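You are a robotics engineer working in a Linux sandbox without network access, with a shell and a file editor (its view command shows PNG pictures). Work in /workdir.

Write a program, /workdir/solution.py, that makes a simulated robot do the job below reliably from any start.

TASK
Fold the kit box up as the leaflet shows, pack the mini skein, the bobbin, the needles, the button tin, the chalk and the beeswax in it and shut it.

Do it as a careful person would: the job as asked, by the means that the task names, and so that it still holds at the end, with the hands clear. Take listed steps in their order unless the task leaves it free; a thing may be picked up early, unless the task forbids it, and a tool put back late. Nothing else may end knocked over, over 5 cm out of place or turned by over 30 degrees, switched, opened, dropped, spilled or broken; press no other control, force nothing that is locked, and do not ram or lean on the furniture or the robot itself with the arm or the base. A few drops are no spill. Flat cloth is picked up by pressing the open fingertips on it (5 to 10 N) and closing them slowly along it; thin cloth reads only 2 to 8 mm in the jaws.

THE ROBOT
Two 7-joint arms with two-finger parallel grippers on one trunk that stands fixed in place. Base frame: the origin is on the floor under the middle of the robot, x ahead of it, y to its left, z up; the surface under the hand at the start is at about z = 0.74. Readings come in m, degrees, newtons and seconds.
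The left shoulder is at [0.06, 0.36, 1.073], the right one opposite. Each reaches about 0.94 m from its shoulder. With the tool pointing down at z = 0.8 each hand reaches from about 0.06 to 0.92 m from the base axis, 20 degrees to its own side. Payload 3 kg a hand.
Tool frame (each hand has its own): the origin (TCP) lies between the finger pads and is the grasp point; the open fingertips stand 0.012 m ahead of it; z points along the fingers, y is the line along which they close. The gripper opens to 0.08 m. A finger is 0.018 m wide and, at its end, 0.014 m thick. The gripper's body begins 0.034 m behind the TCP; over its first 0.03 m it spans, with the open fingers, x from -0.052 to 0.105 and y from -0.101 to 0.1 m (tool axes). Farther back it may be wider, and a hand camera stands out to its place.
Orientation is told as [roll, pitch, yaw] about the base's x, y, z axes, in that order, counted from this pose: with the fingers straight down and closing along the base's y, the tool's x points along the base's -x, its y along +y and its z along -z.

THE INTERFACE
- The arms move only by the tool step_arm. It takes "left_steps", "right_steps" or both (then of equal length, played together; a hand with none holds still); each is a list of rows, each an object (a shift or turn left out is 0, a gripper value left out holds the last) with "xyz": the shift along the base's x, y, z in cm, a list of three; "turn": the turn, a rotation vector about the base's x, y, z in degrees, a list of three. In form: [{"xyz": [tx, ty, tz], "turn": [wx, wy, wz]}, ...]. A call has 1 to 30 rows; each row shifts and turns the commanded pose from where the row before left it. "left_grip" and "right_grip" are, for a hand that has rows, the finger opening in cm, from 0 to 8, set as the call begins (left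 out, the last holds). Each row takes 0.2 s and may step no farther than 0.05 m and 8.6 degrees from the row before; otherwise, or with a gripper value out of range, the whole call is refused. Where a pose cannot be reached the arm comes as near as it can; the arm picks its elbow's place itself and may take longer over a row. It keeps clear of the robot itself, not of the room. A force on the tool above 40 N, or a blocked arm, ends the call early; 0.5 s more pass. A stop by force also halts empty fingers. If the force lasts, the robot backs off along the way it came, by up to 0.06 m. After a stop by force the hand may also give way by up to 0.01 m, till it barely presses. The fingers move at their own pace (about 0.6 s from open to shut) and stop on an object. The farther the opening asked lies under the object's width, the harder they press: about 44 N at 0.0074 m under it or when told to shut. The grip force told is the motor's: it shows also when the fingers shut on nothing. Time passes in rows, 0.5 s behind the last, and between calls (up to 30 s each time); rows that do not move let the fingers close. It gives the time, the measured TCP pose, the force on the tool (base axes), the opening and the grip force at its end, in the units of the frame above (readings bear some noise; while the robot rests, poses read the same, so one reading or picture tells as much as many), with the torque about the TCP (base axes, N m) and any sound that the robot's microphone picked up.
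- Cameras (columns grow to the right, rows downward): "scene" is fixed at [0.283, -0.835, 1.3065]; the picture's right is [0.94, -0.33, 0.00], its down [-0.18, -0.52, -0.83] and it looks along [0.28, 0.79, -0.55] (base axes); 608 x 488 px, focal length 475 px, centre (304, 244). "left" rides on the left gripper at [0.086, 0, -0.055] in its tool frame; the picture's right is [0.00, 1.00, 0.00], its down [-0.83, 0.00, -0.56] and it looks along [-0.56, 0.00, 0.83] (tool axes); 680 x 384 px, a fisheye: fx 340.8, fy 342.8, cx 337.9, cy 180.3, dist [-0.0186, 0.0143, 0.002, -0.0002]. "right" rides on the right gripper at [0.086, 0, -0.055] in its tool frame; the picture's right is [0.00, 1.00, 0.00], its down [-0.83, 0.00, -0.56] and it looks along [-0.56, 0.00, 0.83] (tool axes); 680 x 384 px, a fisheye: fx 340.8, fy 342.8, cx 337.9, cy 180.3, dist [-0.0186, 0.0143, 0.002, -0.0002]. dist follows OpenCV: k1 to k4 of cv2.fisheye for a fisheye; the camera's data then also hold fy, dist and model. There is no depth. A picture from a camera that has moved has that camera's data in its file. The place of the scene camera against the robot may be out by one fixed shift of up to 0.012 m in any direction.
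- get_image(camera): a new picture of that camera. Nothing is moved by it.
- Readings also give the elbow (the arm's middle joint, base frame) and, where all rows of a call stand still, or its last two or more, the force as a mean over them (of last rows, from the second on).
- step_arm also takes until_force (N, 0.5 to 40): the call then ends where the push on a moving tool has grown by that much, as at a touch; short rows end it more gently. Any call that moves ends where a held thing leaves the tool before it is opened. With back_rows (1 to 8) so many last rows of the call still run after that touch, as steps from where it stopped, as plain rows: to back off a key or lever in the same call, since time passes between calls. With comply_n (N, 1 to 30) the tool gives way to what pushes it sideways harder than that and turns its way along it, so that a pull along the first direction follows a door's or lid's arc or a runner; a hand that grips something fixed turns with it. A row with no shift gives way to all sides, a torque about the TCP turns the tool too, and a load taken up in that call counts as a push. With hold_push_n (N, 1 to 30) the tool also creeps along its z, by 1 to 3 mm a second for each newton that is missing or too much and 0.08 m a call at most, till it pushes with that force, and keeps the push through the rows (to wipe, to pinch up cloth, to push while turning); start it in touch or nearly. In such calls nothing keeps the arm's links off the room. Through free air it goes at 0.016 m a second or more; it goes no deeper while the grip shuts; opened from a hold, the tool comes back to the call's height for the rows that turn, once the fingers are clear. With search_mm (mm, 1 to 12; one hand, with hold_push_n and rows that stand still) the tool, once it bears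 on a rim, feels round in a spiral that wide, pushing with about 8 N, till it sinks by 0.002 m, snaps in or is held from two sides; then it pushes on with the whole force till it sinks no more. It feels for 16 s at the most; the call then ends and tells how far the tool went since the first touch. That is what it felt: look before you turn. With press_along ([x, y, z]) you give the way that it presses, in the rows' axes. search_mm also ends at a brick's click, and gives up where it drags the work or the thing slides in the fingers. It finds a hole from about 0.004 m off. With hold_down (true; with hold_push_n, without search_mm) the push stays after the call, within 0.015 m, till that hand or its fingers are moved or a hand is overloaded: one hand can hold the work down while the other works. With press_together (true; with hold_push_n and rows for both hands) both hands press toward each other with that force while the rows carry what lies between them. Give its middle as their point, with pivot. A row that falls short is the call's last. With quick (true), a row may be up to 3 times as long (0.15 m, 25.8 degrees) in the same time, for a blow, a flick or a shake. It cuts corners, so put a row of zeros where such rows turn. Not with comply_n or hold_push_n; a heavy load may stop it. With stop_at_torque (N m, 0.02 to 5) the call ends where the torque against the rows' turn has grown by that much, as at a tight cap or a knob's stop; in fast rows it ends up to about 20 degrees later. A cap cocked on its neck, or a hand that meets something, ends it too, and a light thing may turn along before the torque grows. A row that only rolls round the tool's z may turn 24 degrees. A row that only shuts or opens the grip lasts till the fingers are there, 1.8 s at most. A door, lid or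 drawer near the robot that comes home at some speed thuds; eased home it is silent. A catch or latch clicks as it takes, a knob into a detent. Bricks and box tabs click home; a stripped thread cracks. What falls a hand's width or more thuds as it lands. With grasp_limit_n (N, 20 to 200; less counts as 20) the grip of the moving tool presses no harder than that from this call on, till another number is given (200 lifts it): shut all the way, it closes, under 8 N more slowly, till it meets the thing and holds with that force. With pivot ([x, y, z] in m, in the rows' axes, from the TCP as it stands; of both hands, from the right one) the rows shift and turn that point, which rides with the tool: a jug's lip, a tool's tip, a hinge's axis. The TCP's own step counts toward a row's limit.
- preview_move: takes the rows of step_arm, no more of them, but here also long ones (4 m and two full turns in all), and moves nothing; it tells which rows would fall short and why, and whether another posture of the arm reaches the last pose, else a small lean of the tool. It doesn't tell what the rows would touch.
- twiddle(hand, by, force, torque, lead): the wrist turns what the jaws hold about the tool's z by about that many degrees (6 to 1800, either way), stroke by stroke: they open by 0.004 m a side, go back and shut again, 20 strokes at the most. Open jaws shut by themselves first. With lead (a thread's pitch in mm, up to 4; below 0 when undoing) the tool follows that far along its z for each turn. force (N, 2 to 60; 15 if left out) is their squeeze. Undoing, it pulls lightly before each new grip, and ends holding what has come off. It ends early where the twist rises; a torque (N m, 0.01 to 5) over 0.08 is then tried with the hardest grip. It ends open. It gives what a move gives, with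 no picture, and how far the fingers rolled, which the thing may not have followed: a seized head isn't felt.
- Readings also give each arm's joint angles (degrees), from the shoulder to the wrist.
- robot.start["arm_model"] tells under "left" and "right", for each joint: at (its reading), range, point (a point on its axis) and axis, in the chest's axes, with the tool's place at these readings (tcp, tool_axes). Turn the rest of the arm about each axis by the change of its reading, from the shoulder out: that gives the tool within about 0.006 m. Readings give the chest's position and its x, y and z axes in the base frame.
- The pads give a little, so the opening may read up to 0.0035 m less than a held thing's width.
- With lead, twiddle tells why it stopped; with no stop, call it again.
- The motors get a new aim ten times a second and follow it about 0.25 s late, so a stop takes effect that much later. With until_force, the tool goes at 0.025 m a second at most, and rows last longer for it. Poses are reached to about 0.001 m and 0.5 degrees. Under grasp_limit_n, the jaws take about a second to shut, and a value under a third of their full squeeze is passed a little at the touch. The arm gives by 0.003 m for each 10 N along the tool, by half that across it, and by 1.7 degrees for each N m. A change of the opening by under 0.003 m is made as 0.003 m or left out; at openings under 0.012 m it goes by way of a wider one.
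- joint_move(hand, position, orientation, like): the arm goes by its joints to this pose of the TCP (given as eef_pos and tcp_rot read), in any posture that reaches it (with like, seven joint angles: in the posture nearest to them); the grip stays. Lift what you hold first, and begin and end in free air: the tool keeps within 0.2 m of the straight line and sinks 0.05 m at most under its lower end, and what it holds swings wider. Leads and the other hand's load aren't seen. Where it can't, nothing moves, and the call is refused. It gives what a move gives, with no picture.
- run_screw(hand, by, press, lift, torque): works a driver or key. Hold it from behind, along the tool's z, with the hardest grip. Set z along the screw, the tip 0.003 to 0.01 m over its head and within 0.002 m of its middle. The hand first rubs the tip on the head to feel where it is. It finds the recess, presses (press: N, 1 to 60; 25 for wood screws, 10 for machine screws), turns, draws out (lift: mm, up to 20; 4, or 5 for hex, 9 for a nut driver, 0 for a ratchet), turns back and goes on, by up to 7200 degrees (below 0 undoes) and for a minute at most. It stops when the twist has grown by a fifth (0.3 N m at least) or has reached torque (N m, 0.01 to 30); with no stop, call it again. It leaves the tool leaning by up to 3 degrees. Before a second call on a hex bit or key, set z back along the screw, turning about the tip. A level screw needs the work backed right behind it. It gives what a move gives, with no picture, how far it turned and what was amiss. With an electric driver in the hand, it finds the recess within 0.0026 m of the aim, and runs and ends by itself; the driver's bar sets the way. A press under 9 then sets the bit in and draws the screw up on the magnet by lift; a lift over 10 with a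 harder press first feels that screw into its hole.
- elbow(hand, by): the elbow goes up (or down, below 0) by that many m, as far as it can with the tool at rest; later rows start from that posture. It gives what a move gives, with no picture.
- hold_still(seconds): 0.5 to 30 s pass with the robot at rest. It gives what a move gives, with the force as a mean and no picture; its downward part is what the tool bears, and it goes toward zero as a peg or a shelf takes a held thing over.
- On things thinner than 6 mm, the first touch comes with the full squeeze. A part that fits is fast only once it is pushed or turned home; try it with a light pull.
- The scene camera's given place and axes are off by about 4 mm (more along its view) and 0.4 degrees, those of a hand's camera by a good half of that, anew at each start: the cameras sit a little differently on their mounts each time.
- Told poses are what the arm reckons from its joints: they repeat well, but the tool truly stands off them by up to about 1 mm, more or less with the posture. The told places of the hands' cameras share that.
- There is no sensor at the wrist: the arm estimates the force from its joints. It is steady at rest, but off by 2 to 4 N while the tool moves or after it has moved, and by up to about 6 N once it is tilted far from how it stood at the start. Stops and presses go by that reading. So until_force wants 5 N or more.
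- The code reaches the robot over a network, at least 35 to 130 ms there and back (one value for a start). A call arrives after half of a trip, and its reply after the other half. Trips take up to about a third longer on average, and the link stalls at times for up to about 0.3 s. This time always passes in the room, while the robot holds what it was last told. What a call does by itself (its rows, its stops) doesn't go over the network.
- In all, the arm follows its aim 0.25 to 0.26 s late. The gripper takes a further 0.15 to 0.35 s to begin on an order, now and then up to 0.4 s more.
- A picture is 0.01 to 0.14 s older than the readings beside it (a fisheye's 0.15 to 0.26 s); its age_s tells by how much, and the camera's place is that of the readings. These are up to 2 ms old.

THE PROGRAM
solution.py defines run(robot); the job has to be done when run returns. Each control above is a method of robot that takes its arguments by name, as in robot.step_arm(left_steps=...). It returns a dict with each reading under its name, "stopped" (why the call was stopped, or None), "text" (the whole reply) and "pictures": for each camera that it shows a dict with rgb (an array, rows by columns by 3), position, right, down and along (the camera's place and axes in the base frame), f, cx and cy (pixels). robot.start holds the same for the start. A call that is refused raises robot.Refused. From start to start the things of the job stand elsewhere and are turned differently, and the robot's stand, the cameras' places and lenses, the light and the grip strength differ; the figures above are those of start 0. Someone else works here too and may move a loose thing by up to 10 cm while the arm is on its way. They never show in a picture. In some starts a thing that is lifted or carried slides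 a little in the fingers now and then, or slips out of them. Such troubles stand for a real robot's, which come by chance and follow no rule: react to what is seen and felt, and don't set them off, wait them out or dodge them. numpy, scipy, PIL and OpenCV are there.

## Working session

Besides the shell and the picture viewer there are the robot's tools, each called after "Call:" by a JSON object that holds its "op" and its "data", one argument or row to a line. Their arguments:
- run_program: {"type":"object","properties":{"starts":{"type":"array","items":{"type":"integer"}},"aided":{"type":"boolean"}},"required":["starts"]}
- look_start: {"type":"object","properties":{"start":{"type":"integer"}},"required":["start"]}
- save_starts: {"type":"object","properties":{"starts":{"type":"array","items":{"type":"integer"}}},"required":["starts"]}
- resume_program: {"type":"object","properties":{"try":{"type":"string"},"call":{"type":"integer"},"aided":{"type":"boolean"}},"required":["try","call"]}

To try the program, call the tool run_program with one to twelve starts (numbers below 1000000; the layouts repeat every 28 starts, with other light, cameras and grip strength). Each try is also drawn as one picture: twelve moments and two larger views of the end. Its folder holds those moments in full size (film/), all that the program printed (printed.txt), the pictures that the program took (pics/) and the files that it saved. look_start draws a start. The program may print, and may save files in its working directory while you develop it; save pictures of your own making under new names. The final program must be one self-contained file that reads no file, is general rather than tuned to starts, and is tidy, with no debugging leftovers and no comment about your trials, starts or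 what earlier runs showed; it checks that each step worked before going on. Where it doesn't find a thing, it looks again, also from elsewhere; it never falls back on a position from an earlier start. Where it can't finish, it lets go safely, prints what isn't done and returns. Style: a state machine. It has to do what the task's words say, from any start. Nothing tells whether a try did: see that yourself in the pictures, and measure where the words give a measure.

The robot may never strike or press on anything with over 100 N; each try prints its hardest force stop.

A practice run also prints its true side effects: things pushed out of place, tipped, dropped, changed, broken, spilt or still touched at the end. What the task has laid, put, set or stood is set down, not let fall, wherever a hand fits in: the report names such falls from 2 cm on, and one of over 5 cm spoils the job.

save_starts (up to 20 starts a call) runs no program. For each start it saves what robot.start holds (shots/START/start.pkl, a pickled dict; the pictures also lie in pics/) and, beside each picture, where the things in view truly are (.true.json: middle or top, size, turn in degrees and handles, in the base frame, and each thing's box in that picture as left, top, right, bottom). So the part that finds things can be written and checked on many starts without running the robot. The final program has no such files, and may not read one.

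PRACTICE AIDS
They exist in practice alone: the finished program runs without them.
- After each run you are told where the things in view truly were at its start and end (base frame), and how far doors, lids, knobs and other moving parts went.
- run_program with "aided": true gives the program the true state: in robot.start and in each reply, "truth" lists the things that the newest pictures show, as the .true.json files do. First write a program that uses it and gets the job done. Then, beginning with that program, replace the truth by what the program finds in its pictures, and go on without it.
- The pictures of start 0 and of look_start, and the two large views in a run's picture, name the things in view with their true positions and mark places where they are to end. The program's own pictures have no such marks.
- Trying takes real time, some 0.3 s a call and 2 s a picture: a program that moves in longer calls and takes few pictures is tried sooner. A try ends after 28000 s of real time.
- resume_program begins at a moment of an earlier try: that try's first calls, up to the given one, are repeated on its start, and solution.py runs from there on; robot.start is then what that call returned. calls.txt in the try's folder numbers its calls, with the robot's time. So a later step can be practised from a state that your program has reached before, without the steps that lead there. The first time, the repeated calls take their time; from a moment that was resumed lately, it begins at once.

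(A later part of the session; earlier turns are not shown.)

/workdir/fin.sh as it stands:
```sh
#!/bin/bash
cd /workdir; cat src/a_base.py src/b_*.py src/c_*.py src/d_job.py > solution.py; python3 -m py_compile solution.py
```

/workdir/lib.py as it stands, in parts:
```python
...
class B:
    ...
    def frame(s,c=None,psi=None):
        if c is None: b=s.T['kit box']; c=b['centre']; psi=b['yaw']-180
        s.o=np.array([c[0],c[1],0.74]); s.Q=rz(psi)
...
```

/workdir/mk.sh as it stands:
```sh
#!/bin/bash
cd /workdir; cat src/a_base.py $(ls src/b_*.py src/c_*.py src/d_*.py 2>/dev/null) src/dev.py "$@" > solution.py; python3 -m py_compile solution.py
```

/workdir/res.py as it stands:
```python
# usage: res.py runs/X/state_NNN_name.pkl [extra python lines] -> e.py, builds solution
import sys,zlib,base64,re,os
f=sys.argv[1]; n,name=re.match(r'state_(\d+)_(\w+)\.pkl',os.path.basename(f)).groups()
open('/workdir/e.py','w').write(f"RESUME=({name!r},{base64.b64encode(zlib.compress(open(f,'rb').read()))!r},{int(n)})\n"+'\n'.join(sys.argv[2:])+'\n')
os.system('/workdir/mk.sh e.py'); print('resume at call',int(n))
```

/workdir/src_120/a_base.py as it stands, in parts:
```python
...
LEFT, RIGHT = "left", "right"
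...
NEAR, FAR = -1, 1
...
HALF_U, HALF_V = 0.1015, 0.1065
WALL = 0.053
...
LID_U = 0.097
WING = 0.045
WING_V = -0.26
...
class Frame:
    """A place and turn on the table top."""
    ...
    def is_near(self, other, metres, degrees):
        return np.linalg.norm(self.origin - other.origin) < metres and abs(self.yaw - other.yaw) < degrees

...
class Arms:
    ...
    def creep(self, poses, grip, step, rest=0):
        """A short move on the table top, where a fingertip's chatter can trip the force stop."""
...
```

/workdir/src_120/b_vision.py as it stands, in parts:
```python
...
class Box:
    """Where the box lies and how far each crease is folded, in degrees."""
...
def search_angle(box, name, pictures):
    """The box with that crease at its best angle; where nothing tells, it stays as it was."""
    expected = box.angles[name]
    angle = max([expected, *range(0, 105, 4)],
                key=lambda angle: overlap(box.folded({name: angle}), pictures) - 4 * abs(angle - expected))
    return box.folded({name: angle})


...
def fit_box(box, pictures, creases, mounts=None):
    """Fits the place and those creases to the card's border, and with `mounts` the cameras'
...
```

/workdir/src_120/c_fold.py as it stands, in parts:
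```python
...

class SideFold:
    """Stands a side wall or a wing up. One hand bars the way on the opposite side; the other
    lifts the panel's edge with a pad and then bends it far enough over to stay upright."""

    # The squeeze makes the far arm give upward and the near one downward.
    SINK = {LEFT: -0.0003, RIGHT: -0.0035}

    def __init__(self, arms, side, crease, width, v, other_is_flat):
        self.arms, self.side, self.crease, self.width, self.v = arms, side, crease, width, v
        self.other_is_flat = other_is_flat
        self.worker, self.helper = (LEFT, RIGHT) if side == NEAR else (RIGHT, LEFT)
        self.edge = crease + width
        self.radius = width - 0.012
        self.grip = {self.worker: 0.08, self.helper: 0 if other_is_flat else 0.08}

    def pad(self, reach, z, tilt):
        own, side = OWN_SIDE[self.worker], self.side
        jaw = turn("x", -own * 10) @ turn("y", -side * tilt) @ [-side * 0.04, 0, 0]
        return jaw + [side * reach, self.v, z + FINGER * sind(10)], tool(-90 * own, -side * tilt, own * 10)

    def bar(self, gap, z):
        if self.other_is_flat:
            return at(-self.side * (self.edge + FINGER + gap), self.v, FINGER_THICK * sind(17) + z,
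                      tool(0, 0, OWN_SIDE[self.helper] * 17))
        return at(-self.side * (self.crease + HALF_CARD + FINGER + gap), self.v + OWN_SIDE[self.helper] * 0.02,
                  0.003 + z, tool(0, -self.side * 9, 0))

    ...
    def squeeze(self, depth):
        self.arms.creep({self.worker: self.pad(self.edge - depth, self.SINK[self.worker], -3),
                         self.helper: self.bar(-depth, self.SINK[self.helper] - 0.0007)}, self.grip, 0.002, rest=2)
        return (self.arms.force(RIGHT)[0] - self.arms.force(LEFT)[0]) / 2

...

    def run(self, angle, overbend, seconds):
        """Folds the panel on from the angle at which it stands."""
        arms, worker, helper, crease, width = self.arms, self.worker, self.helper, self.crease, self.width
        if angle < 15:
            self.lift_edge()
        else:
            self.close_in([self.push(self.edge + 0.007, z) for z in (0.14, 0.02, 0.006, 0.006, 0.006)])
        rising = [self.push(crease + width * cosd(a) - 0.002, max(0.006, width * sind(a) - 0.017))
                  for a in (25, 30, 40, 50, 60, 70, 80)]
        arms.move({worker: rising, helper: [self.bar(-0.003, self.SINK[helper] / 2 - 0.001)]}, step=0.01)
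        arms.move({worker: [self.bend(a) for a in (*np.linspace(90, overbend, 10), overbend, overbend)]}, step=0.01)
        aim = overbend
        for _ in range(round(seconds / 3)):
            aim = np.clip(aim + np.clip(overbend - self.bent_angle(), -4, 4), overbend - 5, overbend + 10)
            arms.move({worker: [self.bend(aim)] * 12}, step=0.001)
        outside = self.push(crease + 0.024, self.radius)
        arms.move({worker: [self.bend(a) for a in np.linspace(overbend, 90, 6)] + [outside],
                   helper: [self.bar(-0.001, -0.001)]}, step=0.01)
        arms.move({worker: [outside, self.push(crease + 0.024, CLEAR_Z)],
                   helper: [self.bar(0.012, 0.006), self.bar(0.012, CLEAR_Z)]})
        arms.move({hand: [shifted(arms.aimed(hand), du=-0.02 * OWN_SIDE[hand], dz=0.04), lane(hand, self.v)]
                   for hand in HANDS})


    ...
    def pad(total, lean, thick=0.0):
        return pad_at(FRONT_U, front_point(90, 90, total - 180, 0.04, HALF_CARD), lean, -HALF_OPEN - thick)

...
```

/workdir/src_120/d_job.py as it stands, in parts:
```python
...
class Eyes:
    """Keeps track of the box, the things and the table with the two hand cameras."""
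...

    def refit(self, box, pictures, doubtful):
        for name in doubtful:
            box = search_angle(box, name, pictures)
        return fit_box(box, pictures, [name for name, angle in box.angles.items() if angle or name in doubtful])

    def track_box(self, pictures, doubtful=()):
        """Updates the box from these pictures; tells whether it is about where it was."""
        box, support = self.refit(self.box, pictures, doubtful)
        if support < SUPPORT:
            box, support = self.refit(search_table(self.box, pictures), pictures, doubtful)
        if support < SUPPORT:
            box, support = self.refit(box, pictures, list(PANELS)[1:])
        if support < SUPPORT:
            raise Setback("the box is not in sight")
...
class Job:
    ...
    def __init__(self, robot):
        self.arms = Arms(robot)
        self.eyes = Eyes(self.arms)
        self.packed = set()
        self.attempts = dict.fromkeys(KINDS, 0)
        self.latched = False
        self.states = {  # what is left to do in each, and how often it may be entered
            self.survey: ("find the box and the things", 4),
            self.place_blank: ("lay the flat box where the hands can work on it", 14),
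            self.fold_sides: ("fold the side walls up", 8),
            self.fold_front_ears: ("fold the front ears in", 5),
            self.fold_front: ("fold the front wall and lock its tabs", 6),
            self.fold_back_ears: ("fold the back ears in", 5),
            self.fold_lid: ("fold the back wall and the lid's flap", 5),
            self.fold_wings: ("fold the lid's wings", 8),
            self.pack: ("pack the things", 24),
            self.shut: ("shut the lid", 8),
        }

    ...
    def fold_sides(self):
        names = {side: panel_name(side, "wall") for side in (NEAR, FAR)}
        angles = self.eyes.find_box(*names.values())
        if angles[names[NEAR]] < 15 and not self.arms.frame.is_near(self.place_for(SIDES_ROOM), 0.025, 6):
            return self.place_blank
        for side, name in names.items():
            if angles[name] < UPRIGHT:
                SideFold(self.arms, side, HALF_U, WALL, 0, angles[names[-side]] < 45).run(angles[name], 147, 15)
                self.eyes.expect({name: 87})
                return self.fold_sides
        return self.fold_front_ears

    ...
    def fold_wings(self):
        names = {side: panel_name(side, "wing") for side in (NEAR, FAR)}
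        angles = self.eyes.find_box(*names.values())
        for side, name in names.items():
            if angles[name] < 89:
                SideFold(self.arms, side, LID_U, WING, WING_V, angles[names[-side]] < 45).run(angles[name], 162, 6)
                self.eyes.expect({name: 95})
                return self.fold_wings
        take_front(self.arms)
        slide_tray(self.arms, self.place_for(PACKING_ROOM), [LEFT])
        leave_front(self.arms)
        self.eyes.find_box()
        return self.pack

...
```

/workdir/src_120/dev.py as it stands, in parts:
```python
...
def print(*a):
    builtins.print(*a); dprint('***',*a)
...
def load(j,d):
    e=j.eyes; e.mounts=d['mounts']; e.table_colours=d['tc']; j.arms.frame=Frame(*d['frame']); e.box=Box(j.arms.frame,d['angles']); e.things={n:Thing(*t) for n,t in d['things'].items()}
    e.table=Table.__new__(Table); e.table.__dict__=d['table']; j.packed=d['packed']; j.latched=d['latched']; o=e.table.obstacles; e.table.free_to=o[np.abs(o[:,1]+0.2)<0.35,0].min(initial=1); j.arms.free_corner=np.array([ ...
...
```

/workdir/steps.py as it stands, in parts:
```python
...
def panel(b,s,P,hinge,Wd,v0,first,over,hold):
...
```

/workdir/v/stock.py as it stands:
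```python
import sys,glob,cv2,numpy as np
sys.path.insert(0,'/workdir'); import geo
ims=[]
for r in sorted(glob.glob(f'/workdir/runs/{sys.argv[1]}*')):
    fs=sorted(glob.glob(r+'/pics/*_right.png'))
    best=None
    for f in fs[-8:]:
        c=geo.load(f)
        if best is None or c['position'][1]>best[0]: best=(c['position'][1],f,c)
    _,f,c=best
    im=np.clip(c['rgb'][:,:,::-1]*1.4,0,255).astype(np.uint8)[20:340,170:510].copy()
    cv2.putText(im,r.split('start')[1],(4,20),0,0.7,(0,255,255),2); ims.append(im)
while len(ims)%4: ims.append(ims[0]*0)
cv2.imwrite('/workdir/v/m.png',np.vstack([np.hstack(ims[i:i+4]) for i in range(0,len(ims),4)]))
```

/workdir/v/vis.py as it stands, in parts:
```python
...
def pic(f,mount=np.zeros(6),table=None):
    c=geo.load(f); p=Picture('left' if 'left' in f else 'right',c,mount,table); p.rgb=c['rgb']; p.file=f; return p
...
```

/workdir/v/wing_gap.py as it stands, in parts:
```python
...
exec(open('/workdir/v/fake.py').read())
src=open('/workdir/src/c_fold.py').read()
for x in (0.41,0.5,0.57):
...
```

View /workdir/v/m.png

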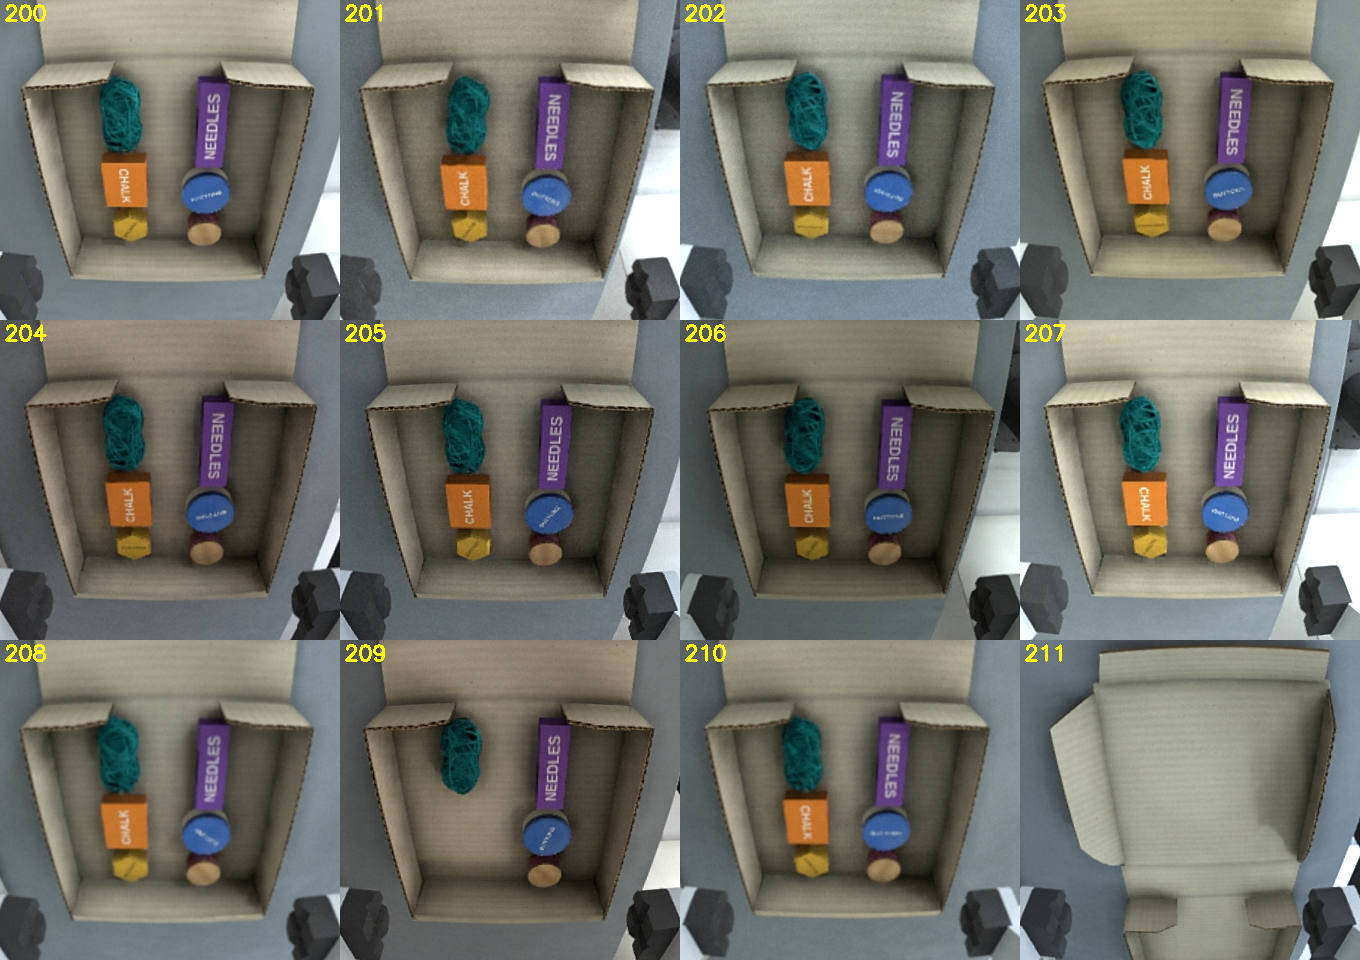

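```bash
cd /workdir && sed -i 's/c\[.position.\]\[1\]>best\[0\]/c["position"][1]>best[0]-0.01/; s/fs\[-8:\]/fs[-6:]/' v/stock.py && python3 v/stock.py 120_start209 && python3 -c "
import cv2; im=cv2.imread('v/m.png'); cv2.imwrite('v/m.png',im[:,:340])"
```

```text
(no output)
```

View /workdir/v/m.png

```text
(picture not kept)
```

```bash
cd /workdir && cat src/b_vision.py src/b_vision2.py
```

```text
# ---------------------------------------------------------------------------------- pictures

GRID = 0.004
GRID_X, GRID_Y = np.arange(0.1, 1.1, GRID), np.arange(-0.8, 0.7, GRID)
TABLE_GRID = np.stack(np.meshgrid(GRID_X, GRID_Y, [TABLE_Z], indexing="ij"), -1)[:, :, 0]
CARD_WARMTH = 0.26
BLEED = 0.5          # pixels by which blur spreads the card's colour


class Picture:
    """A hand camera's picture, taken with open jaws. Its colours are the log ratios warmth
    (red to blue), green and light, each less that of the table top."""

    def __init__(self, hand, shot, mount, table=None):
        self.hand = hand
        self.told = np.array(shot["position"]), np.array([shot["right"], shot["down"], shot["along"]])
        self.focal, self.centre = np.array([shot["f"], shot["fy"]]), np.array([shot["cx"], shot["cy"]])
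        self.lens = np.polynomial.Polynomial([1, *shot["dist"]])
        self.correct(mount)
        red, green, blue = cv2.split(np.log(cv2.GaussianBlur(shot["rgb"].astype(np.float32), (0, 0), 1) + 4))
        colours = np.dstack([red - blue, green - (red + blue) / 2, (red + green + blue) / 3])
        right, down = np.abs(np.indices(red.shape).T - self.centre[::-1]).T[::-1] / self.focal[:, None, None]
        down[:int(self.centre[1])] = 0
        self.valid = ~((right > 0.29) & (down > np.where(right < 0.64, 0.2, 0.36)))
        samples = self.from_above(colours)[np.outer(np.abs(GRID_X - 0.62) < 0.2, np.abs(GRID_Y) < 0.5)]
        samples = samples[np.isfinite(samples[:, 0])]
        warmth = np.percentile(samples[:, 0], 15) if table is None else table[0]
        samples = samples[np.abs(samples[:, 0] - warmth) < 0.07]
        self.table = np.median(samples, axis=0) if table is None or len(samples) > 100 else table
        self.colours = colours - self.table
        warmth = self.colours[..., 0]
        self.card = np.interp(warmth, [0.1, 0.28, 0.55, 0.7], [-1, 1, 1, -1]).astype(np.float32) * self.valid

    def correct(self, mount):
        """Applies the shift and turn by which the camera sits off its told place."""
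        position, axes = self.told
        self.position = position + mount[:3] @ axes
        self.axes = Rotation.from_rotvec(mount[3:]).as_matrix() @ axes

    def project(self, points):
        local = (points - self.position) @ self.axes.T
        radius = np.linalg.norm(local[..., :2], axis=-1, keepdims=True) + 1e-9
        angle = np.minimum(np.arctan2(radius, local[..., 2:]), 1.5)
        return self.centre + self.focal * local[..., :2] / radius * angle * self.lens(angle ** 2)

    def rays(self, pixels):
        """Unit directions in the camera's axes."""
        flat = (pixels - self.centre) / self.focal
        angle = radius = np.linalg.norm(flat, axis=-1, keepdims=True) + 1e-9
        for _ in range(6):
            angle = radius / self.lens(angle ** 2)
        return np.concatenate([flat / radius * np.sin(angle), np.cos(angle)], axis=-1)

    def onto_table(self, ways):
        return (self.position + ways * (TABLE_Z - self.position[2]) / np.minimum(ways[..., 2:], -1e-3))[..., :2]

    @staticmethod
    def sample(image, pixels):
        return cv2.remap(image, pixels.astype(np.float32), None, cv2.INTER_LINEAR)

    def shows(self, pixels):
        return self.sample(self.valid.astype(np.float32), pixels) > 0.99

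    def from_above(self, image):
        """The image as it falls on the table grid, with NaN where nothing is seen."""
        pixels = self.project(TABLE_GRID)
        view = self.sample(image, pixels)
        view[~self.shows(pixels)] = np.nan
        return view


# ----------------------------------------------------------------------------------- the box

def mirrored(*half):
    return [*half, *[(-u, v) for u, v in half[::-1]]]


def panel_name(side, part, end=None):
    return " ".join(filter(None, [{NEAR: "near", FAR: "far"}[side], {FRONT: "front", BACK: "back"}.get(end), part]))


def blank_panels():
    """Each panel's parent, the way from its crease outward, and its outline in the flat blank,
    which begins on the crease."""
    top, inner = HALF_V + WALL, HALF_V + WALL + WALL_TOP
    lid, edge, rim = -HALF_V - BACK_WALL, HALF_U + WALL, LID_U + WING
    panels = {
        "floor": (None, (0, 0), mirrored((HALF_U, -HALF_V), (HALF_U, HALF_V))),
        "front wall": ("floor", (0, 1), mirrored((HALF_U, HALF_V), (HALF_U, top))),
        "wall top": ("front wall", (0, 1), mirrored((HALF_U, top), (HALF_U, inner))),
        "inner wall": ("wall top", (0, 1), mirrored((0.0975, inner), (0.0975, inner + INNER))),
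        "back wall": ("floor", (0, -1), mirrored((HALF_U, -HALF_V), (HALF_U, lid))),
        "lid": ("back wall", (0, -1), mirrored((LID_U, lid), (LID_U, -LID_END))),
        "flap": ("lid", (0, -1), mirrored((0.092, -LID_END), (0.08, -LID_END - FLAP))),
    }
    wall = [(HALF_U, -EAR_V), (HALF_U, EAR_V), (edge, EAR_V), (edge, -EAR_V)]
    ear = [(0.1045, EAR_V), (0.152, EAR_V), (0.152, 0.142), (0.143, 0.163), (0.1045, 0.163)]
    wing = [(LID_U, -0.166), (0.113, -0.171), (0.128, -0.187), (rim, -0.214), (rim, -0.337), (LID_U, -0.355)]
    for side in (NEAR, FAR):
        panels[panel_name(side, "wall")] = "floor", (side, 0), np.multiply(wall, (side, 1))
        panels[panel_name(side, "wing")] = "lid", (side, 0), np.multiply(wing, (side, 1))
        for end in (FRONT, BACK):
            panels[panel_name(side, "ear", end)] = panel_name(side, "wall"), (0, end), np.multiply(ear, (side, end))
    return panels


PANELS = blank_panels()


def rim_points():
    """Points round both faces of every panel, as rows of panel, place and way along the rim."""
    rims = []
    for index, (_, _, outline) in enumerate(PANELS.values()):
        for z in (-HALF_CARD, HALF_CARD):
            rim = []
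            for start, way in zip(outline, np.roll(outline, -1, axis=0) - outline):
                length = np.linalg.norm(way)
                rim += [(index, *(start + way * share), z, *way / length, 0)
                        for share in np.linspace(0, 1, 1 + int(length / 0.008), endpoint=False)]
            rims.append(np.array(rim))
    return np.vstack(rims), np.cumsum([len(rim) for rim in rims])[:-1]


RIMS, RIM_ENDS = rim_points()


class Box:
    """Where the box lies and how far each crease is folded, in degrees."""

    def __init__(self, frame, angles):
        self.frame, self.angles = frame, {name: angles.get(name, 0.0) for name in PANELS}

    def folded(self, angles):
        return Box(self.frame, {**self.angles, **angles})

    def rims(self):
        """The rim points and the ways along the rim, in the base frame."""
        swings = Rotation.from_rotvec([np.array([dv, -du, 0]) * self.angles[name]
                                       for name, (_, (du, dv), _) in PANELS.items()], degrees=True).as_matrix()
        places = {None: (self.frame.axes, self.frame.to_base([0, 0, HALF_CARD]))}
        for (name, (parent, _, outline)), swing in zip(PANELS.items(), swings):
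            rotation, shift = places[parent]
            crease = np.array([*outline[0], 0])
            places[name] = rotation @ swing, shift + rotation @ (crease - swing @ crease)
        rotations, shifts = (np.array([places[name][k] for name in PANELS])[RIMS[:, 0].astype(int)] for k in (0, 1))
        points, ways = (np.einsum("nij,nj->ni", rotations, part) for part in (RIMS[:, 1:4], RIMS[:, 4:]))
        return points + shifts, ways


def silhouette(pixels, shape):
    mask = np.zeros(shape, np.uint8)
    for face in np.split(np.round(16 * pixels).astype(np.int32), RIM_ENDS):
        cv2.fillPoly(mask, [face], 1, shift=4)
    return mask


def overlap(box, pictures):
    """Card less bare ground within the box's silhouettes, in pixels."""
    points = box.rims()[0]
    return sum(float(picture.card[silhouette(picture.project(points), picture.card.shape) > 0].sum())
               for picture in pictures)


def search_table(box, pictures):
    """The box of that shape where its footprint covers the most card."""
    card = np.nansum([picture.from_above(picture.card) for picture in pictures], axis=0).clip(-1, 1)
    middle = 115

    def match(yaw):
        points = Box(Frame(0, 0, yaw), box.angles).rims()[0]
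        footprint = silhouette(points[:, 1::-1] / GRID + middle, (2 * middle + 1,) * 2)
        cover = cv2.filter2D(card, -1, footprint.astype(np.float32), borderType=cv2.BORDER_CONSTANT)
        row, column = np.unravel_index(cover.argmax(), cover.shape)
        return cover.max(), GRID_X[row], GRID_Y[column], yaw

    return Box(Frame(*max(map(match, range(-60, 61, 2)))[1:]), box.angles)


def search_angle(box, name, pictures):
    """The box with that crease at its best angle; where nothing tells, it stays as it was."""
    expected = box.angles[name]
    angle = max([expected, *range(0, 105, 4)],
                key=lambda angle: overlap(box.folded({name: angle}), pictures) - 4 * abs(angle - expected))
    return box.folded({name: angle})


def trace_outline(box, picture, reach):
    """Looks for the card's border within `reach` pixels of the silhouette's. Gives the rim
    points where it is found, the rays to it, and how many rim points were tried."""
    points, ways = box.rims()
    pixels = picture.project(points)
    along = picture.project(points + 0.001 * ways) - pixels
    normals = along[:, ::-1] * [1, -1] / (np.linalg.norm(along, axis=1, keepdims=True) + 1e-9)
    mask = silhouette(pixels, picture.card.shape).astype(np.float32)

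    def lines(offsets, chosen=slice(None)):
        return pixels[chosen, None] + normals[chosen, None] * np.array(offsets)[:, None]

    normals *= np.where(np.diff(picture.sample(mask, lines([-3, 3]))) < 0, 1, -1)
    on_border = (picture.sample(mask, lines([-6, -3, -1, 1.7, 4, 7])) > 0.5) == [1, 1, 1, 0, 0, 0]
    chosen = np.flatnonzero(on_border.all(axis=1) & picture.shows(lines([-reach - 4, reach + 4])).all(axis=1))
    if not len(chosen):
        return chosen, np.zeros((0, 3)), 0
    offsets = np.arange(-reach - 4, reach + 4.1, 0.5)
    profiles = picture.sample(picture.colours[..., 0].copy(), lines(offsets, chosen)).clip(0, CARD_WARMTH + 0.04)
    steps = cv2.filter2D(profiles, -1, np.linspace(1, -1, 13)[None] / 3.5)[:, 8:-8]
    best = (steps * (1 - 0.3 * (offsets[8:-8] / reach) ** 2)).argmax(axis=1)
    found = (steps[np.arange(len(chosen)), best] > 0.06) & (best > 0) & (best < steps.shape[1] - 1)
    borders = pixels[chosen] + normals[chosen] * (offsets[8 + best, None] - BLEED)
    return chosen[found], picture.rays(borders[found]), len(chosen)


def fit_box(box, pictures, creases, mounts=None):
    """Fits the place and those creases to the card's border, and with `mounts` the cameras'
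    too. Gives the box and the share of its silhouettes' border that the pictures bear out."""
    expected = np.array([box.angles[name] for name in creases])
    values = np.r_[box.frame.x, box.frame.y, box.frame.yaw, expected, np.zeros(12 if mounts else 0)]
    spreads = np.r_[0.1, 0.1, 20, np.full(len(creases), 8), np.tile(np.repeat([0.0015, 0.003], 3), 2 if mounts else 0)]
    prior = values.copy()

    def unpack(values):
        if mounts:
            mounts.update(zip(HANDS, values[-12:].reshape(2, 6)))
            for picture in pictures:
                picture.correct(mounts[picture.hand])
        return Box(Frame(*values[:3]), {**box.angles, **dict(zip(creases, values[3:]))})

    def misses(values):
        points, ways = unpack(values).rims()
        parts = []
        for picture, (chosen, rays, _) in zip(pictures, traces):
            sight = points[chosen] - picture.position
            normals = np.cross(rays @ picture.axes, ways[chosen])
            angles = (sight * normals).sum(axis=1) / np.linalg.norm(sight, axis=1) / np.linalg.norm(normals, axis=1)
            parts.append(angles * picture.focal[0])
        return np.concatenate(parts)

    def errors(values):
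        pixels = misses(values)
        return np.r_[0.3 * pixels / (1 + (pixels / (reach / 3)) ** 2) ** 0.25, (values - prior) / spreads]

    for reach in (20, 10, 5, 5):
        traces = [trace_outline(unpack(values), picture, reach) for picture in pictures]
        values = least_squares(errors, values, x_scale=spreads, max_nfev=8).x
    return unpack(values), np.sum(np.abs(misses(values)) < 2.5) / max(60, sum(trace[2] for trace in traces))


# -------------------------------------------------------------------------------- the things

def oblong(length, width, corner=0.0):
    ways = heading(np.arange(7.5, 360, 15)).T
    return np.sign(ways) * [length / 2 - corner, width / 2 - corner] + corner * ways


class Kind(NamedTuple):
    hue: tuple        # its range in degrees, from warmth toward green
    strength: tuple   # the range of that colour's strength
    coloured: tuple   # the heights between which it has that colour
    outline: object   # from above, as it lies between jaws that close along y
    symmetry: int     # the least turn after which it can be gripped alike
    slot: tuple       # its (u, v) in the box

    @property
    def width(self):
        return np.ptp(self.outline[:, 1])


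HEXAGON = 0.02 * heading(np.arange(0, 360, 60)).T
KINDS = {
    "mini skein": Kind((135, 168), (0.5, 3), (0.006, 0.016), oblong(0.065, 0.035, 0.015), 180, (0.038, -0.0575)),
    "bobbin": Kind((-60, 9), (0.47, 0.8), (0, 0.021), oblong(0.034, 0.034, 0.017), 10, (-0.038, 0.069)),
    "needles": Kind((230, 290), (0.22, 1), (0, 0.016), oblong(0.08, 0.024), 180, (-0.038, -0.05)),
    "button tin": Kind((170, 200), (0.35, 2), (0.012, 0.018), oblong(0.046, 0.046, 0.023), 10, (-0.038, 0.021)),
    "chalk": Kind((-8, 10), (0.8, 3), (0, 0.017), oblong(0.052, 0.04), 180, (0.038, 0.0105)),
    "beeswax": Kind((10.5, 25), (0.6, 3), (0, 0.017), HEXAGON, 60, (0.038, 0.066)),
}
WAYS = heading(np.arange(0, 360, 7.5)).T


class Thing(NamedTuple):
    name: str
    place: object     # (x, y)
    yaw: float
    misfit: float     # how far its silhouette is from the expected one, in metres
    distance: float   # from the camera

    def outline(self):
        return self.place + KINDS[self.name].outline @ turn("z", self.yaw)[:2, :2].T


def fit_thing(name, picture, pixels):
    """Fits the thing's outline to a patch's border, by how far each reaches in every direction."""
    kind = KINDS[name]
    eye, height = picture.position[:2], picture.position[2] - TABLE_Z
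    shadow = ((picture.onto_table(picture.rays(pixels) @ picture.axes) - eye) @ WAYS.T).max(axis=0)
    reach = np.min([shadow * (1 - z / height) for z in kind.coloured], axis=0)
    yaws = np.arange(kind.symmetry)
    left = reach - (kind.outline @ turn("z", -yaws[:, None])[:, :2, :2] @ WAYS.T).max(axis=1)
    places = 2 * left @ WAYS / len(WAYS)
    left -= places @ WAYS.T
    best = left.std(axis=1).argmin()
    misfit = left[best].std() + 0.3 * abs(left[best].mean())
    return Thing(name, eye + places[best], float(yaws[best]), misfit, np.hypot(np.linalg.norm(places[best]), height))


def spot_things(picture):
    """Every patch of a thing's colour, fitted as that thing."""
    strength, hue = cv2.cartToPolar(picture.colours[..., 0], picture.colours[..., 1], angleInDegrees=True)
    things = []
    for name, kind in KINDS.items():
        mask = (((hue - kind.hue[0]) % 360 < np.ptp(kind.hue)) & picture.valid
                & (kind.strength[0] < strength) & (strength < kind.strength[1])).astype(np.uint8)
        mask = cv2.morphologyEx(mask, cv2.MORPH_CLOSE, np.ones((3, 3)))
        for border in cv2.findContours(mask, cv2.RETR_EXTERNAL, cv2.CHAIN_APPROX_NONE)[0]:
            x, y, width, height = cv2.boundingRect(border)
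            if mask[y:y + height, x:x + width].sum() > max(40, 0.3 * cv2.contourArea(cv2.convexHull(border))):
                things.append(fit_thing(name, picture, border[:, 0].astype(float)))
    return things


# --------------------------------------------------------------------------------- the table

def grid_cells(places):
    """(column, row) in the table grid."""
    return (places[..., 1::-1] - [GRID_Y[0], GRID_X[0]]) / GRID


def first_border(views, axis, lines, within):
    """The first of these grid lines along which the colour changes nearly everywhere."""
    changes = seen = 0
    for view in views:
        view = np.moveaxis(view, axis, 0)[:, within]
        change = np.abs(view[lines - 1] - view[lines + 1])
        changes += (change > [0.04, 0.04, 0.08]).any(axis=-1).sum(axis=1)
        seen += np.isfinite(change[..., 0]).sum(axis=1)
    borders = lines[changes > 0.45 * seen + 10]
    if not len(borders):
        raise Setback("the table's border is not in sight")
    return borders[0]


class Table:
    """The table's front edge, its left end, where the room's wall is, what stands on it, and
    up to which x it is free of that."""

    def __init__(self, pictures, box, things):
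        covered = silhouette(grid_cells(box.rims()[0]), TABLE_GRID.shape[:2])
        for thing in things:
            cv2.circle(covered, np.round(grid_cells(thing.place)).astype(int).tolist(), 13, 1, -1)
        covered = cv2.dilate(covered, np.ones((5, 5))) > 0
        views = np.array([picture.from_above(picture.colours) for picture in pictures])
        views[:, covered] = np.nan
        near = views.copy()
        near[[np.linalg.norm(TABLE_GRID - picture.position, axis=-1) > 0.6 for picture in pictures]] = np.nan
        inward = np.flatnonzero(GRID_X < box.frame.x)[:0:-1]
        self.edge = GRID_X[first_border(near, 0, inward, (GRID_Y > -0.6) & (GRID_Y < 0.45))] - GRID / 2
        outward = np.flatnonzero(GRID_Y > 0.4)[:-1]
        self.end = GRID_Y[first_border(near, 1, outward, (GRID_X > self.edge) & (GRID_X < self.edge + 0.5))] + GRID
        bare = (np.abs(views) < [0.08, 0.08, 0.45]).all(axis=-1).any(axis=0)
        taken = np.isfinite(views[..., 0]).any(axis=0) & ~bare
        taken = cv2.morphologyEx(taken.astype(np.uint8), cv2.MORPH_OPEN, np.ones((7, 7))) > 0
        self.obstacles = TABLE_GRID[taken & (GRID_X[:, None] > self.edge + 0.1) & (GRID_Y < self.end - 0.03)][:, :2]
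        self.free_to = self.obstacles[np.abs(self.obstacles[:, 1] + 0.2) < 0.35, 0].min(initial=1)
```

```bash
cd /workdir && python3 - <<'E'
p='src/c_fold.py'
s=open(p).read()
s=s.replace('''class SideFold:
    """Stands''','''class SidePanel(NamedTuple):
    crease: float    # its distance from the box's middle line
    width: float
    v: float
    duck: float      # how much lower the bar has to press on it, once it stands, so as not to tip it
    overbend: float  # the angle at which it is held
    seconds: float   # and for how long


SIDE_WALL = SidePanel(HALF_U, WALL, 0, 0, 147, 15)
LID_WING = SidePanel(LID_U, WING, WING_V, 0.002, 162, 6)


class SideFold:
    """Stands''')
s=s.replace('''    def __init__(self, arms, side, crease, width, v, other_is_flat):
        self.arms, self.side, self.crease, self.width, self.v = arms, side, crease, width, v
        self.other_is_flat = other_is_flat
        self.worker, self.helper = (LEFT, RIGHT) if side == NEAR else (RIGHT, LEFT)
        self.edge = crease + width
        self.radius = width - 0.012
''','''    def __init__(self, arms, panel, side, other_is_flat):
        self.arms, self.panel, self.side, self.other_is_flat = arms, panel, side, other_is_flat
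        self.crease, self.width, self.v = panel.crease, panel.width, panel.v
        self.worker, self.helper = (LEFT, RIGHT) if side == NEAR else (RIGHT, LEFT)
        self.edge = self.crease + self.width
        self.radius = self.width - 0.012
''')
s=s.replace('''        self.arms.creep({self.worker: self.pad(self.edge - depth, self.SINK[self.worker], -3),
                         self.helper: self.bar(-depth, self.SINK[self.helper] - 0.0007)}, self.grip, 0.002, rest=2)
''','''        bar_z = self.SINK[self.helper] - 0.0007 - (0 if self.other_is_flat else self.panel.duck)
        self.arms.creep({self.worker: self.pad(self.edge - depth, self.SINK[self.worker], -3),
                         self.helper: self.bar(-depth, bar_z)}, self.grip, 0.002, rest=2)
''')
s=s.replace('''    def run(self, angle, overbend, seconds):
        """Folds the panel on from the angle at which it stands."""
        arms, worker, helper, crease, width = self.arms, self.worker, self.helper, self.crease, self.width
''','''    def run(self, angle):
        """Folds the panel on from the angle at which it stands."""
        arms, worker, helper = self.arms, self.worker, self.helper
        crease, width, overbend = self.crease, self.width, self.panel.overbend
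''')
s=s.replace("range(round(seconds / 3))","range(round(self.panel.seconds / 3))")
open(p,'w').write(s)
p='src/d_job.py'
s=open(p).read()
s=s.replace("SideFold(self.arms, side, HALF_U, WALL, 0, angles[names[-side]] < 45).run(angles[name], 147, 15)","SideFold(self.arms, SIDE_WALL, side, angles[names[-side]] < 45).run(angles[name])")
s=s.replace("SideFold(self.arms, side, LID_U, WING, WING_V, angles[names[-side]] < 45).run(angles[name], 162, 6)","SideFold(self.arms, LID_WING, side, angles[names[-side]] < 45).run(angles[name])")
s=s.replace('''    def refit(self, box, pictures, doubtful):
        for name in doubtful:
            box = search_angle(box, name, pictures)
        return fit_box(box, pictures, [name for name, angle in box.angles.items() if angle or name in doubtful])
''','''    def refit(self, box, pictures, doubtful):
        """Fits the box, and once more if it has moved, which misleads the search for the angles."""
        for _ in range(2):
            guess = box
            for name in doubtful:
                guess = search_angle(guess, name, pictures)
            creases = [name for name, angle in guess.angles.items() if angle or name in doubtful]
            fitted, support = fit_box(guess, pictures, creases)
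            if fitted.frame.is_near(box.frame, 0.008, 2):
                break
            box = Box(fitted.frame, box.angles)
        return fitted, support
''')
for a,b in (('walls up", 8','walls up", 16'),('front ears in", 5','front ears in", 8'),('its tabs", 6','its tabs", 8'),('back ears in", 5','back ears in", 8'),('flap", 5','flap", 8'),('wings", 8','wings", 16'),('the things", 24','the things", 32'),('the lid", 8','the lid", 10'),('work on it", 14','work on it", 20')):
    assert a in s,a; s=s.replace(a,b)
open(p,'w').write(s)
E
cat > v/t_refit.py <<'E'
import sys; sys.path.insert(0,'/workdir/v')
from vis import *
d=pickle.load(open('/workdir/runs/120_start211/state_274_fold_wings.pkl','rb'))
fs=sorted(glob.glob('/workdir/runs/121_start211/pics/*.png')); fs=[f for f in fs if 'scene' not in f]; print([f[-13:] for f in fs[:6]])
for pair in (fs[2:4],):
  ps=[pic(f,d['mounts'][LEFT if 'left' in f else RIGHT],d['tc'][LEFT if 'left' in f else RIGHT]) for f in pair]
  for dx,dy,dyaw in ((0,0,0),(-.027,.007,0),(.027,0,0),(0,.025,0),(0,-.025,3),(.015,.015,-4),(-.015,0,4)):
    e=Eyes.__new__(Eyes); e.box=Box(Frame(.417+dx,.023+dy,1+dyaw),d['angles']); e.arms=type('A',(),{})()
    t=time.process_time(); r=e.track_box(ps,['near wing','far wing']); b=e.box
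    print(dx,dy,dyaw,r,round(b.frame.x,4),round(b.frame.y,4),round(b.frame.yaw,1),round(b.angles['near wing']),round(b.angles['far wing']),round(time.process_time()-t,1))
E
python3 v/t_refit.py; grep -n "SideFold" v/fake.py; timeout 500 python3 v/fake.py 0 5 15 16 | uniq | tail -12
```

```text
['318_right.png', '/320_left.png', '321_right.png', '/338_left.png', '339_right.png', '/341_left.png']
  nudge beeswax [0.628 0.452] -> [0.608 0.417] 81 0
The box is folded, packed and shut.
=== layout 5 t=691
--- 15
  lean [13. -4.] w 0.04560646362319528 z 0.0065
The box is folded, packed and shut.
=== layout 15 t=679
--- 16
  nudge chalk [0.663 0.513] -> [0.663 0.473] 88 0
The box is folded, packed and shut.
=== layout 16 t=702
  pack.nudge_thing                 gap 659 fore/fore el 0.42 leaf 9000 wall 26 L: q7 42 e0 s-1Traceback (most recent call last):
  File "/workdir/v/t_refit.py", line 9, in <module>
    t=time.process_time(); r=e.track_box(ps,['near wing','far wing']); b=e.box
                             ~~~~~~~~~~~^^^^^^^^^^^^^^^^^^^^^^^^^^^^^
  File "<string>", line 1506, in track_box
vis.Setback: the box is not in sight
```

```bash
cd /workdir && ls runs/121_start211/pics | grep png | tr '\n' ' '; sed -i 's/for pair in (fs\[2:4\],)/for pair in ([f for f in glob.glob("\/workdir\/runs\/120_start211\/pics\/31[78]_*.png")],)/' v/t_refit.py; python3 v/t_refit.py
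```

```text
318_right.png 320_left.png 321_right.png 338_left.png 339_right.png 341_left.png 342_right.png 364_left.png 365_right.png 373_left.png 374_right.png ['318_right.png', '/320_left.png', '321_right.png', '/338_left.png', '339_right.png', '/341_left.png']
0 0 0 True 0.418 0.0214 1.0 -2 -1 0.2
-0.027 0.007 0 True 0.4175 0.021 1.0 61 5 0.5
0.027 0 0 True 0.4181 0.0214 1.0 0 0 0.4
0 0.025 0 True 0.4181 0.0214 0.9 -2 0 0.4
0 -0.025 3 True 0.418 0.0214 1.0 -1 0 0.4
0.015 0.015 -4 True 0.418 0.0214 1.0 -2 -1 0.4
-0.015 0 4 True 0.418 0.0214 1.0 -2 -1 0.3
```

```bash
cd /workdir && cat >> v/t_refit.py <<'E'
_f=fit_box
def fit_box(b,*a):
    r=_f(b,*a); print('  ',round(b.frame.x,4),round(b.frame.y,4),b.angles['near wing'],b.angles['far wing'],'->',round(r[0].frame.x,4),round(r[0].frame.y,4),round(r[0].frame.yaw,1),round(r[0].angles['near wing']),round(r[0].angles['far wing']),round(r[1],2)); return r
for dx in (-.027,-.02,-.035,-.05):
    e=Eyes.__new__(Eyes); e.box=Box(Frame(.417+dx,.03,1),d['angles']); e.arms=type('A',(),{})()
    print(dx); e.track_box(ps,['near wing','far wing'])
E
python3 v/t_refit.py | tail -22
```

```text
['318_right.png', '/320_left.png', '321_right.png', '/338_left.png', '339_right.png', '/341_left.png']
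0 0 0 True 0.418 0.0214 1.0 -2 -1 0.2
-0.027 0.007 0 True 0.4175 0.021 1.0 61 5 0.4
0.027 0 0 True 0.4181 0.0214 1.0 0 0 0.4
0 0.025 0 True 0.4181 0.0214 0.9 -2 0 0.4
0 -0.025 3 True 0.418 0.0214 1.0 -1 0 0.4
0.015 0.015 -4 True 0.418 0.0214 1.0 -2 -1 0.4
-0.015 0 4 True 0.418 0.0214 1.0 -2 -1 0.3
-0.027
-0.02
-0.035
-0.05
```

```bash
cd /workdir && sed -i 's/^for dx in (-.027,-.02/import vis; vis.fit_box=fit_box\nfor dx in (-.027,-.02/' v/t_refit.py && python3 v/t_refit.py | tail -n +9
```

```text
-0.027
   0.39 0.03 100 24 -> 0.413 0.0144 -0.2 87 20 0.77
   0.413 0.0144 80 32 -> 0.4175 0.021 1.0 61 5 0.93
-0.02
   0.397 0.03 92 20 -> 0.4175 0.021 1.0 64 2 0.93
   0.4175 0.021 0.0 0.0 -> 0.4181 0.0214 1.0 -2 0 1.0
-0.035
   0.382 0.03 104 20 -> 0.4134 0.0138 -0.4 90 18 0.73
   0.4134 0.0138 80 32 -> 0.4174 0.021 1.0 61 5 0.91
-0.05
   0.367 0.03 104 16 -> 0.4026 0.0111 0.4 104 20 0.35
   0.4026 0.0111 88 32 -> 0.4178 0.0202 0.6 60 20 0.85
```

```bash
cd /workdir && python3 - <<'E'
p='src/d_job.py'
s=open(p).read()
s=s.replace('''"""Fits the box, and once more if it has moved, which misleads the search for the angles."""
        for _ in range(2):''','''"""Fits the box until its place holds, for a wrong place misleads the search for the angles."""
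        for _ in range(4):''').replace("is_near(box.frame, 0.008, 2)","is_near(box.frame, 0.003, 1)")
open(p,'w').write(s)
E
python3 v/t_refit.py | tail -n +2; ./fin.sh; awk 'length>120' solution.py
```

```text
0 0 0 True 0.418 0.0214 1.0 -2 -1 0.2
-0.027 0.007 0 True 0.418 0.0213 1.0 -2 0 0.6
0.027 0 0 True 0.418 0.0214 1.0 -2 -1 0.5
0 0.025 0 True 0.4181 0.0214 0.9 -2 0 0.4
0 -0.025 3 True 0.418 0.0214 1.0 -2 -1 0.5
0.015 0.015 -4 True 0.418 0.0214 1.0 -2 -1 0.3
-0.015 0 4 True 0.418 0.0214 1.0 -2 -1 0.3
-0.027
   0.39 0.03 100 24 -> 0.413 0.0144 -0.2 87 20 0.77
   0.413 0.0144 80 32 -> 0.4175 0.021 1.0 61 5 0.93
   0.4175 0.021 0.0 4 -> 0.418 0.0213 1.0 -2 0 1.0
-0.02
   0.397 0.03 92 20 -> 0.4175 0.021 1.0 64 2 0.93
   0.4175 0.021 0.0 0.0 -> 0.4181 0.0214 1.0 -2 0 1.0
-0.035
   0.382 0.03 104 20 -> 0.4134 0.0138 -0.4 90 18 0.73
   0.4134 0.0138 80 32 -> 0.4174 0.021 1.0 61 5 0.91
   0.4174 0.021 0.0 4 -> 0.418 0.0214 1.0 -2 0 1.0
-0.05
   0.367 0.03 104 16 -> 0.4026 0.0111 0.4 104 20 0.35
   0.4026 0.0111 88 32 -> 0.4178 0.0202 0.6 60 20 0.85
   0.4178 0.0202 0.0 8 -> 0.4179 0.0214 1.0 -1 0 1.0
```

```bash
cd /workdir && python3 res.py runs/120_start211/state_274_fold_wings.pkl "STOP='pack'; MAXSET=3"
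```

```text
resume at call 274
```

Call:
{"op": "resume_program", "data": {
  "try": "120_start211",
  "call": 274,
  "aided": true
}}

```text
start 211: the program ran to its end; ended at 633 s after 53 calls; force stops 0; side effects: none; picture: runs/122_start211/film.png
truly, at the start (base frame, m): kit box middle [0.457, -0.117, 0.741], turned 167.0 degrees; mini skein middle [0.347, 0.186, 0.75], turned -103.0 degrees; kit box inside top [0.457, -0.118, 0.743], turned 167.0 degrees; bobbin middle [0.487, 0.275, 0.75], turned -68.0 degrees; needles middle [0.588, 0.428, 0.748], turned 160.0 degrees; button tin middle [0.307, 0.425, 0.749], turned -2.0 degrees; chalk middle [0.507, 0.347, 0.748], turned -134.0 degrees; beeswax middle [0.508, 0.202, 0.748], turned 127.0 degrees; kit box leaflet middle [0.74, -0.056, 0.873], turned -91.0 degrees; kit box left front ear middle [0.613, -0.017, 0.741], turned to -0.0 degrees (shut 90.0, open 0.0); kit box left side middle [0.582, -0.146, 0.741], turned to 0.0 degrees (shut 90.0, open 0.0); kit box wall top middle [0.495, 0.042, 0.741], turned to -0.0 degrees (shut 90.0, open 0.0); kit box front wall middle [0.488, 0.013, 0.741], turned to -0.0 degrees (shut 90.0, open 0.0); kit box inner wall middle [0.502, 0.071, 0.741], turned to 0.0 degrees (shut 90.0, open 0.0); kit box left back ear middle [0.551, -0.275, 0.741], turned to 0.0 degrees (shut 90.0, open 0.0); kit box right front ear middle [0.364, 0.042, 0.741], turned to -0.0 degrees (shut 90.0, open 0.0)
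truly, at the end (base frame, m): kit box middle [0.434, -0.112, 0.741], turned -180.0 degrees; mini skein middle [0.347, 0.186, 0.75], turned -103.0 degrees; kit box inside top [0.434, -0.113, 0.743], turned -180.0 degrees; bobbin middle [0.487, 0.275, 0.75], turned -68.0 degrees; button tin middle [0.307, 0.425, 0.749], turned -2.0 degrees; chalk middle [0.507, 0.347, 0.748], turned -134.0 degrees; beeswax middle [0.508, 0.202, 0.748], turned 127.0 degrees; kit box wall top middle [0.433, -0.008, 0.795], turned to 86.2 degrees (shut 90.0, open 0.0); kit box lid flap middle [0.435, -0.489, 0.758], turned to 46.8 degrees (shut 90.0, open 0.0); kit box front wall middle [0.433, -0.005, 0.768], turned to 89.5 degrees (shut 90.0, open 0.0); kit box inner wall middle [0.433, -0.012, 0.769], turned to 93.0 degrees (shut 90.0, open 0.0); kit box right lid wing middle [0.339, -0.377, 0.763], turned to 95.3 degrees (shut 90.0, open 0.0); kit box lid middle [0.434, -0.373, 0.742], turned to -0.1 degrees (shut 90.0, open 0.0); kit box left lid wing middle [0.529, -0.376, 0.763], turned to 96.2 degrees (shut 90.0, open 0.0); kit box left side middle [0.535, -0.111, 0.768], turned to 90.2 degrees (shut 90.0, open 0.0); kit box right side middle [0.332, -0.112, 0.768], turned to 89.2 degrees (shut 90.0, open 0.0)
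truly, parts that move: kit box left front ear turns from 90 (shut) to 0 (open) degrees: -0 at the start, -0 to -0 on the way, -0 at the end; kit box left side turns from 90 (shut) to 0 (open) degrees: 0 at the start, 0 to 90.2 on the way, 90.2 at the end; kit box wall top turns from 90 (shut) to 0 (open) degrees: -0 at the start, -0 to 87 on the way, 86.2 at the end; kit box front wall turns from 90 (shut) to 0 (open) degrees: -0 at the start, -0 to 89.6 on the way, 89.5 at the end; kit box inner wall turns from 90 (shut) to 0 (open) degrees: 0 at the start, 0 to 93.5 on the way, 93 at the end; kit box left back ear turns from 90 (shut) to 0 (open) degrees: 0 at the start, 0 to 89.2 on the way, 89.1 at the end; kit box right front ear turns from 90 (shut) to 0 (open) degrees: -0 at the start, -0 to -0 on the way, -0 at the end; kit box lid flap turns from 90 (shut) to 0 (open) degrees: 47.1 at the start, 46.8 to 47.1 on the way, 46.8 at the end
stopped
END  | -0,2 y-0 WT=86 FL=47 FW=90 IW=93 LID=0 RW=95 LW=96 LS=90 BW=0 RS=89 RBE=93 LBE=89
```

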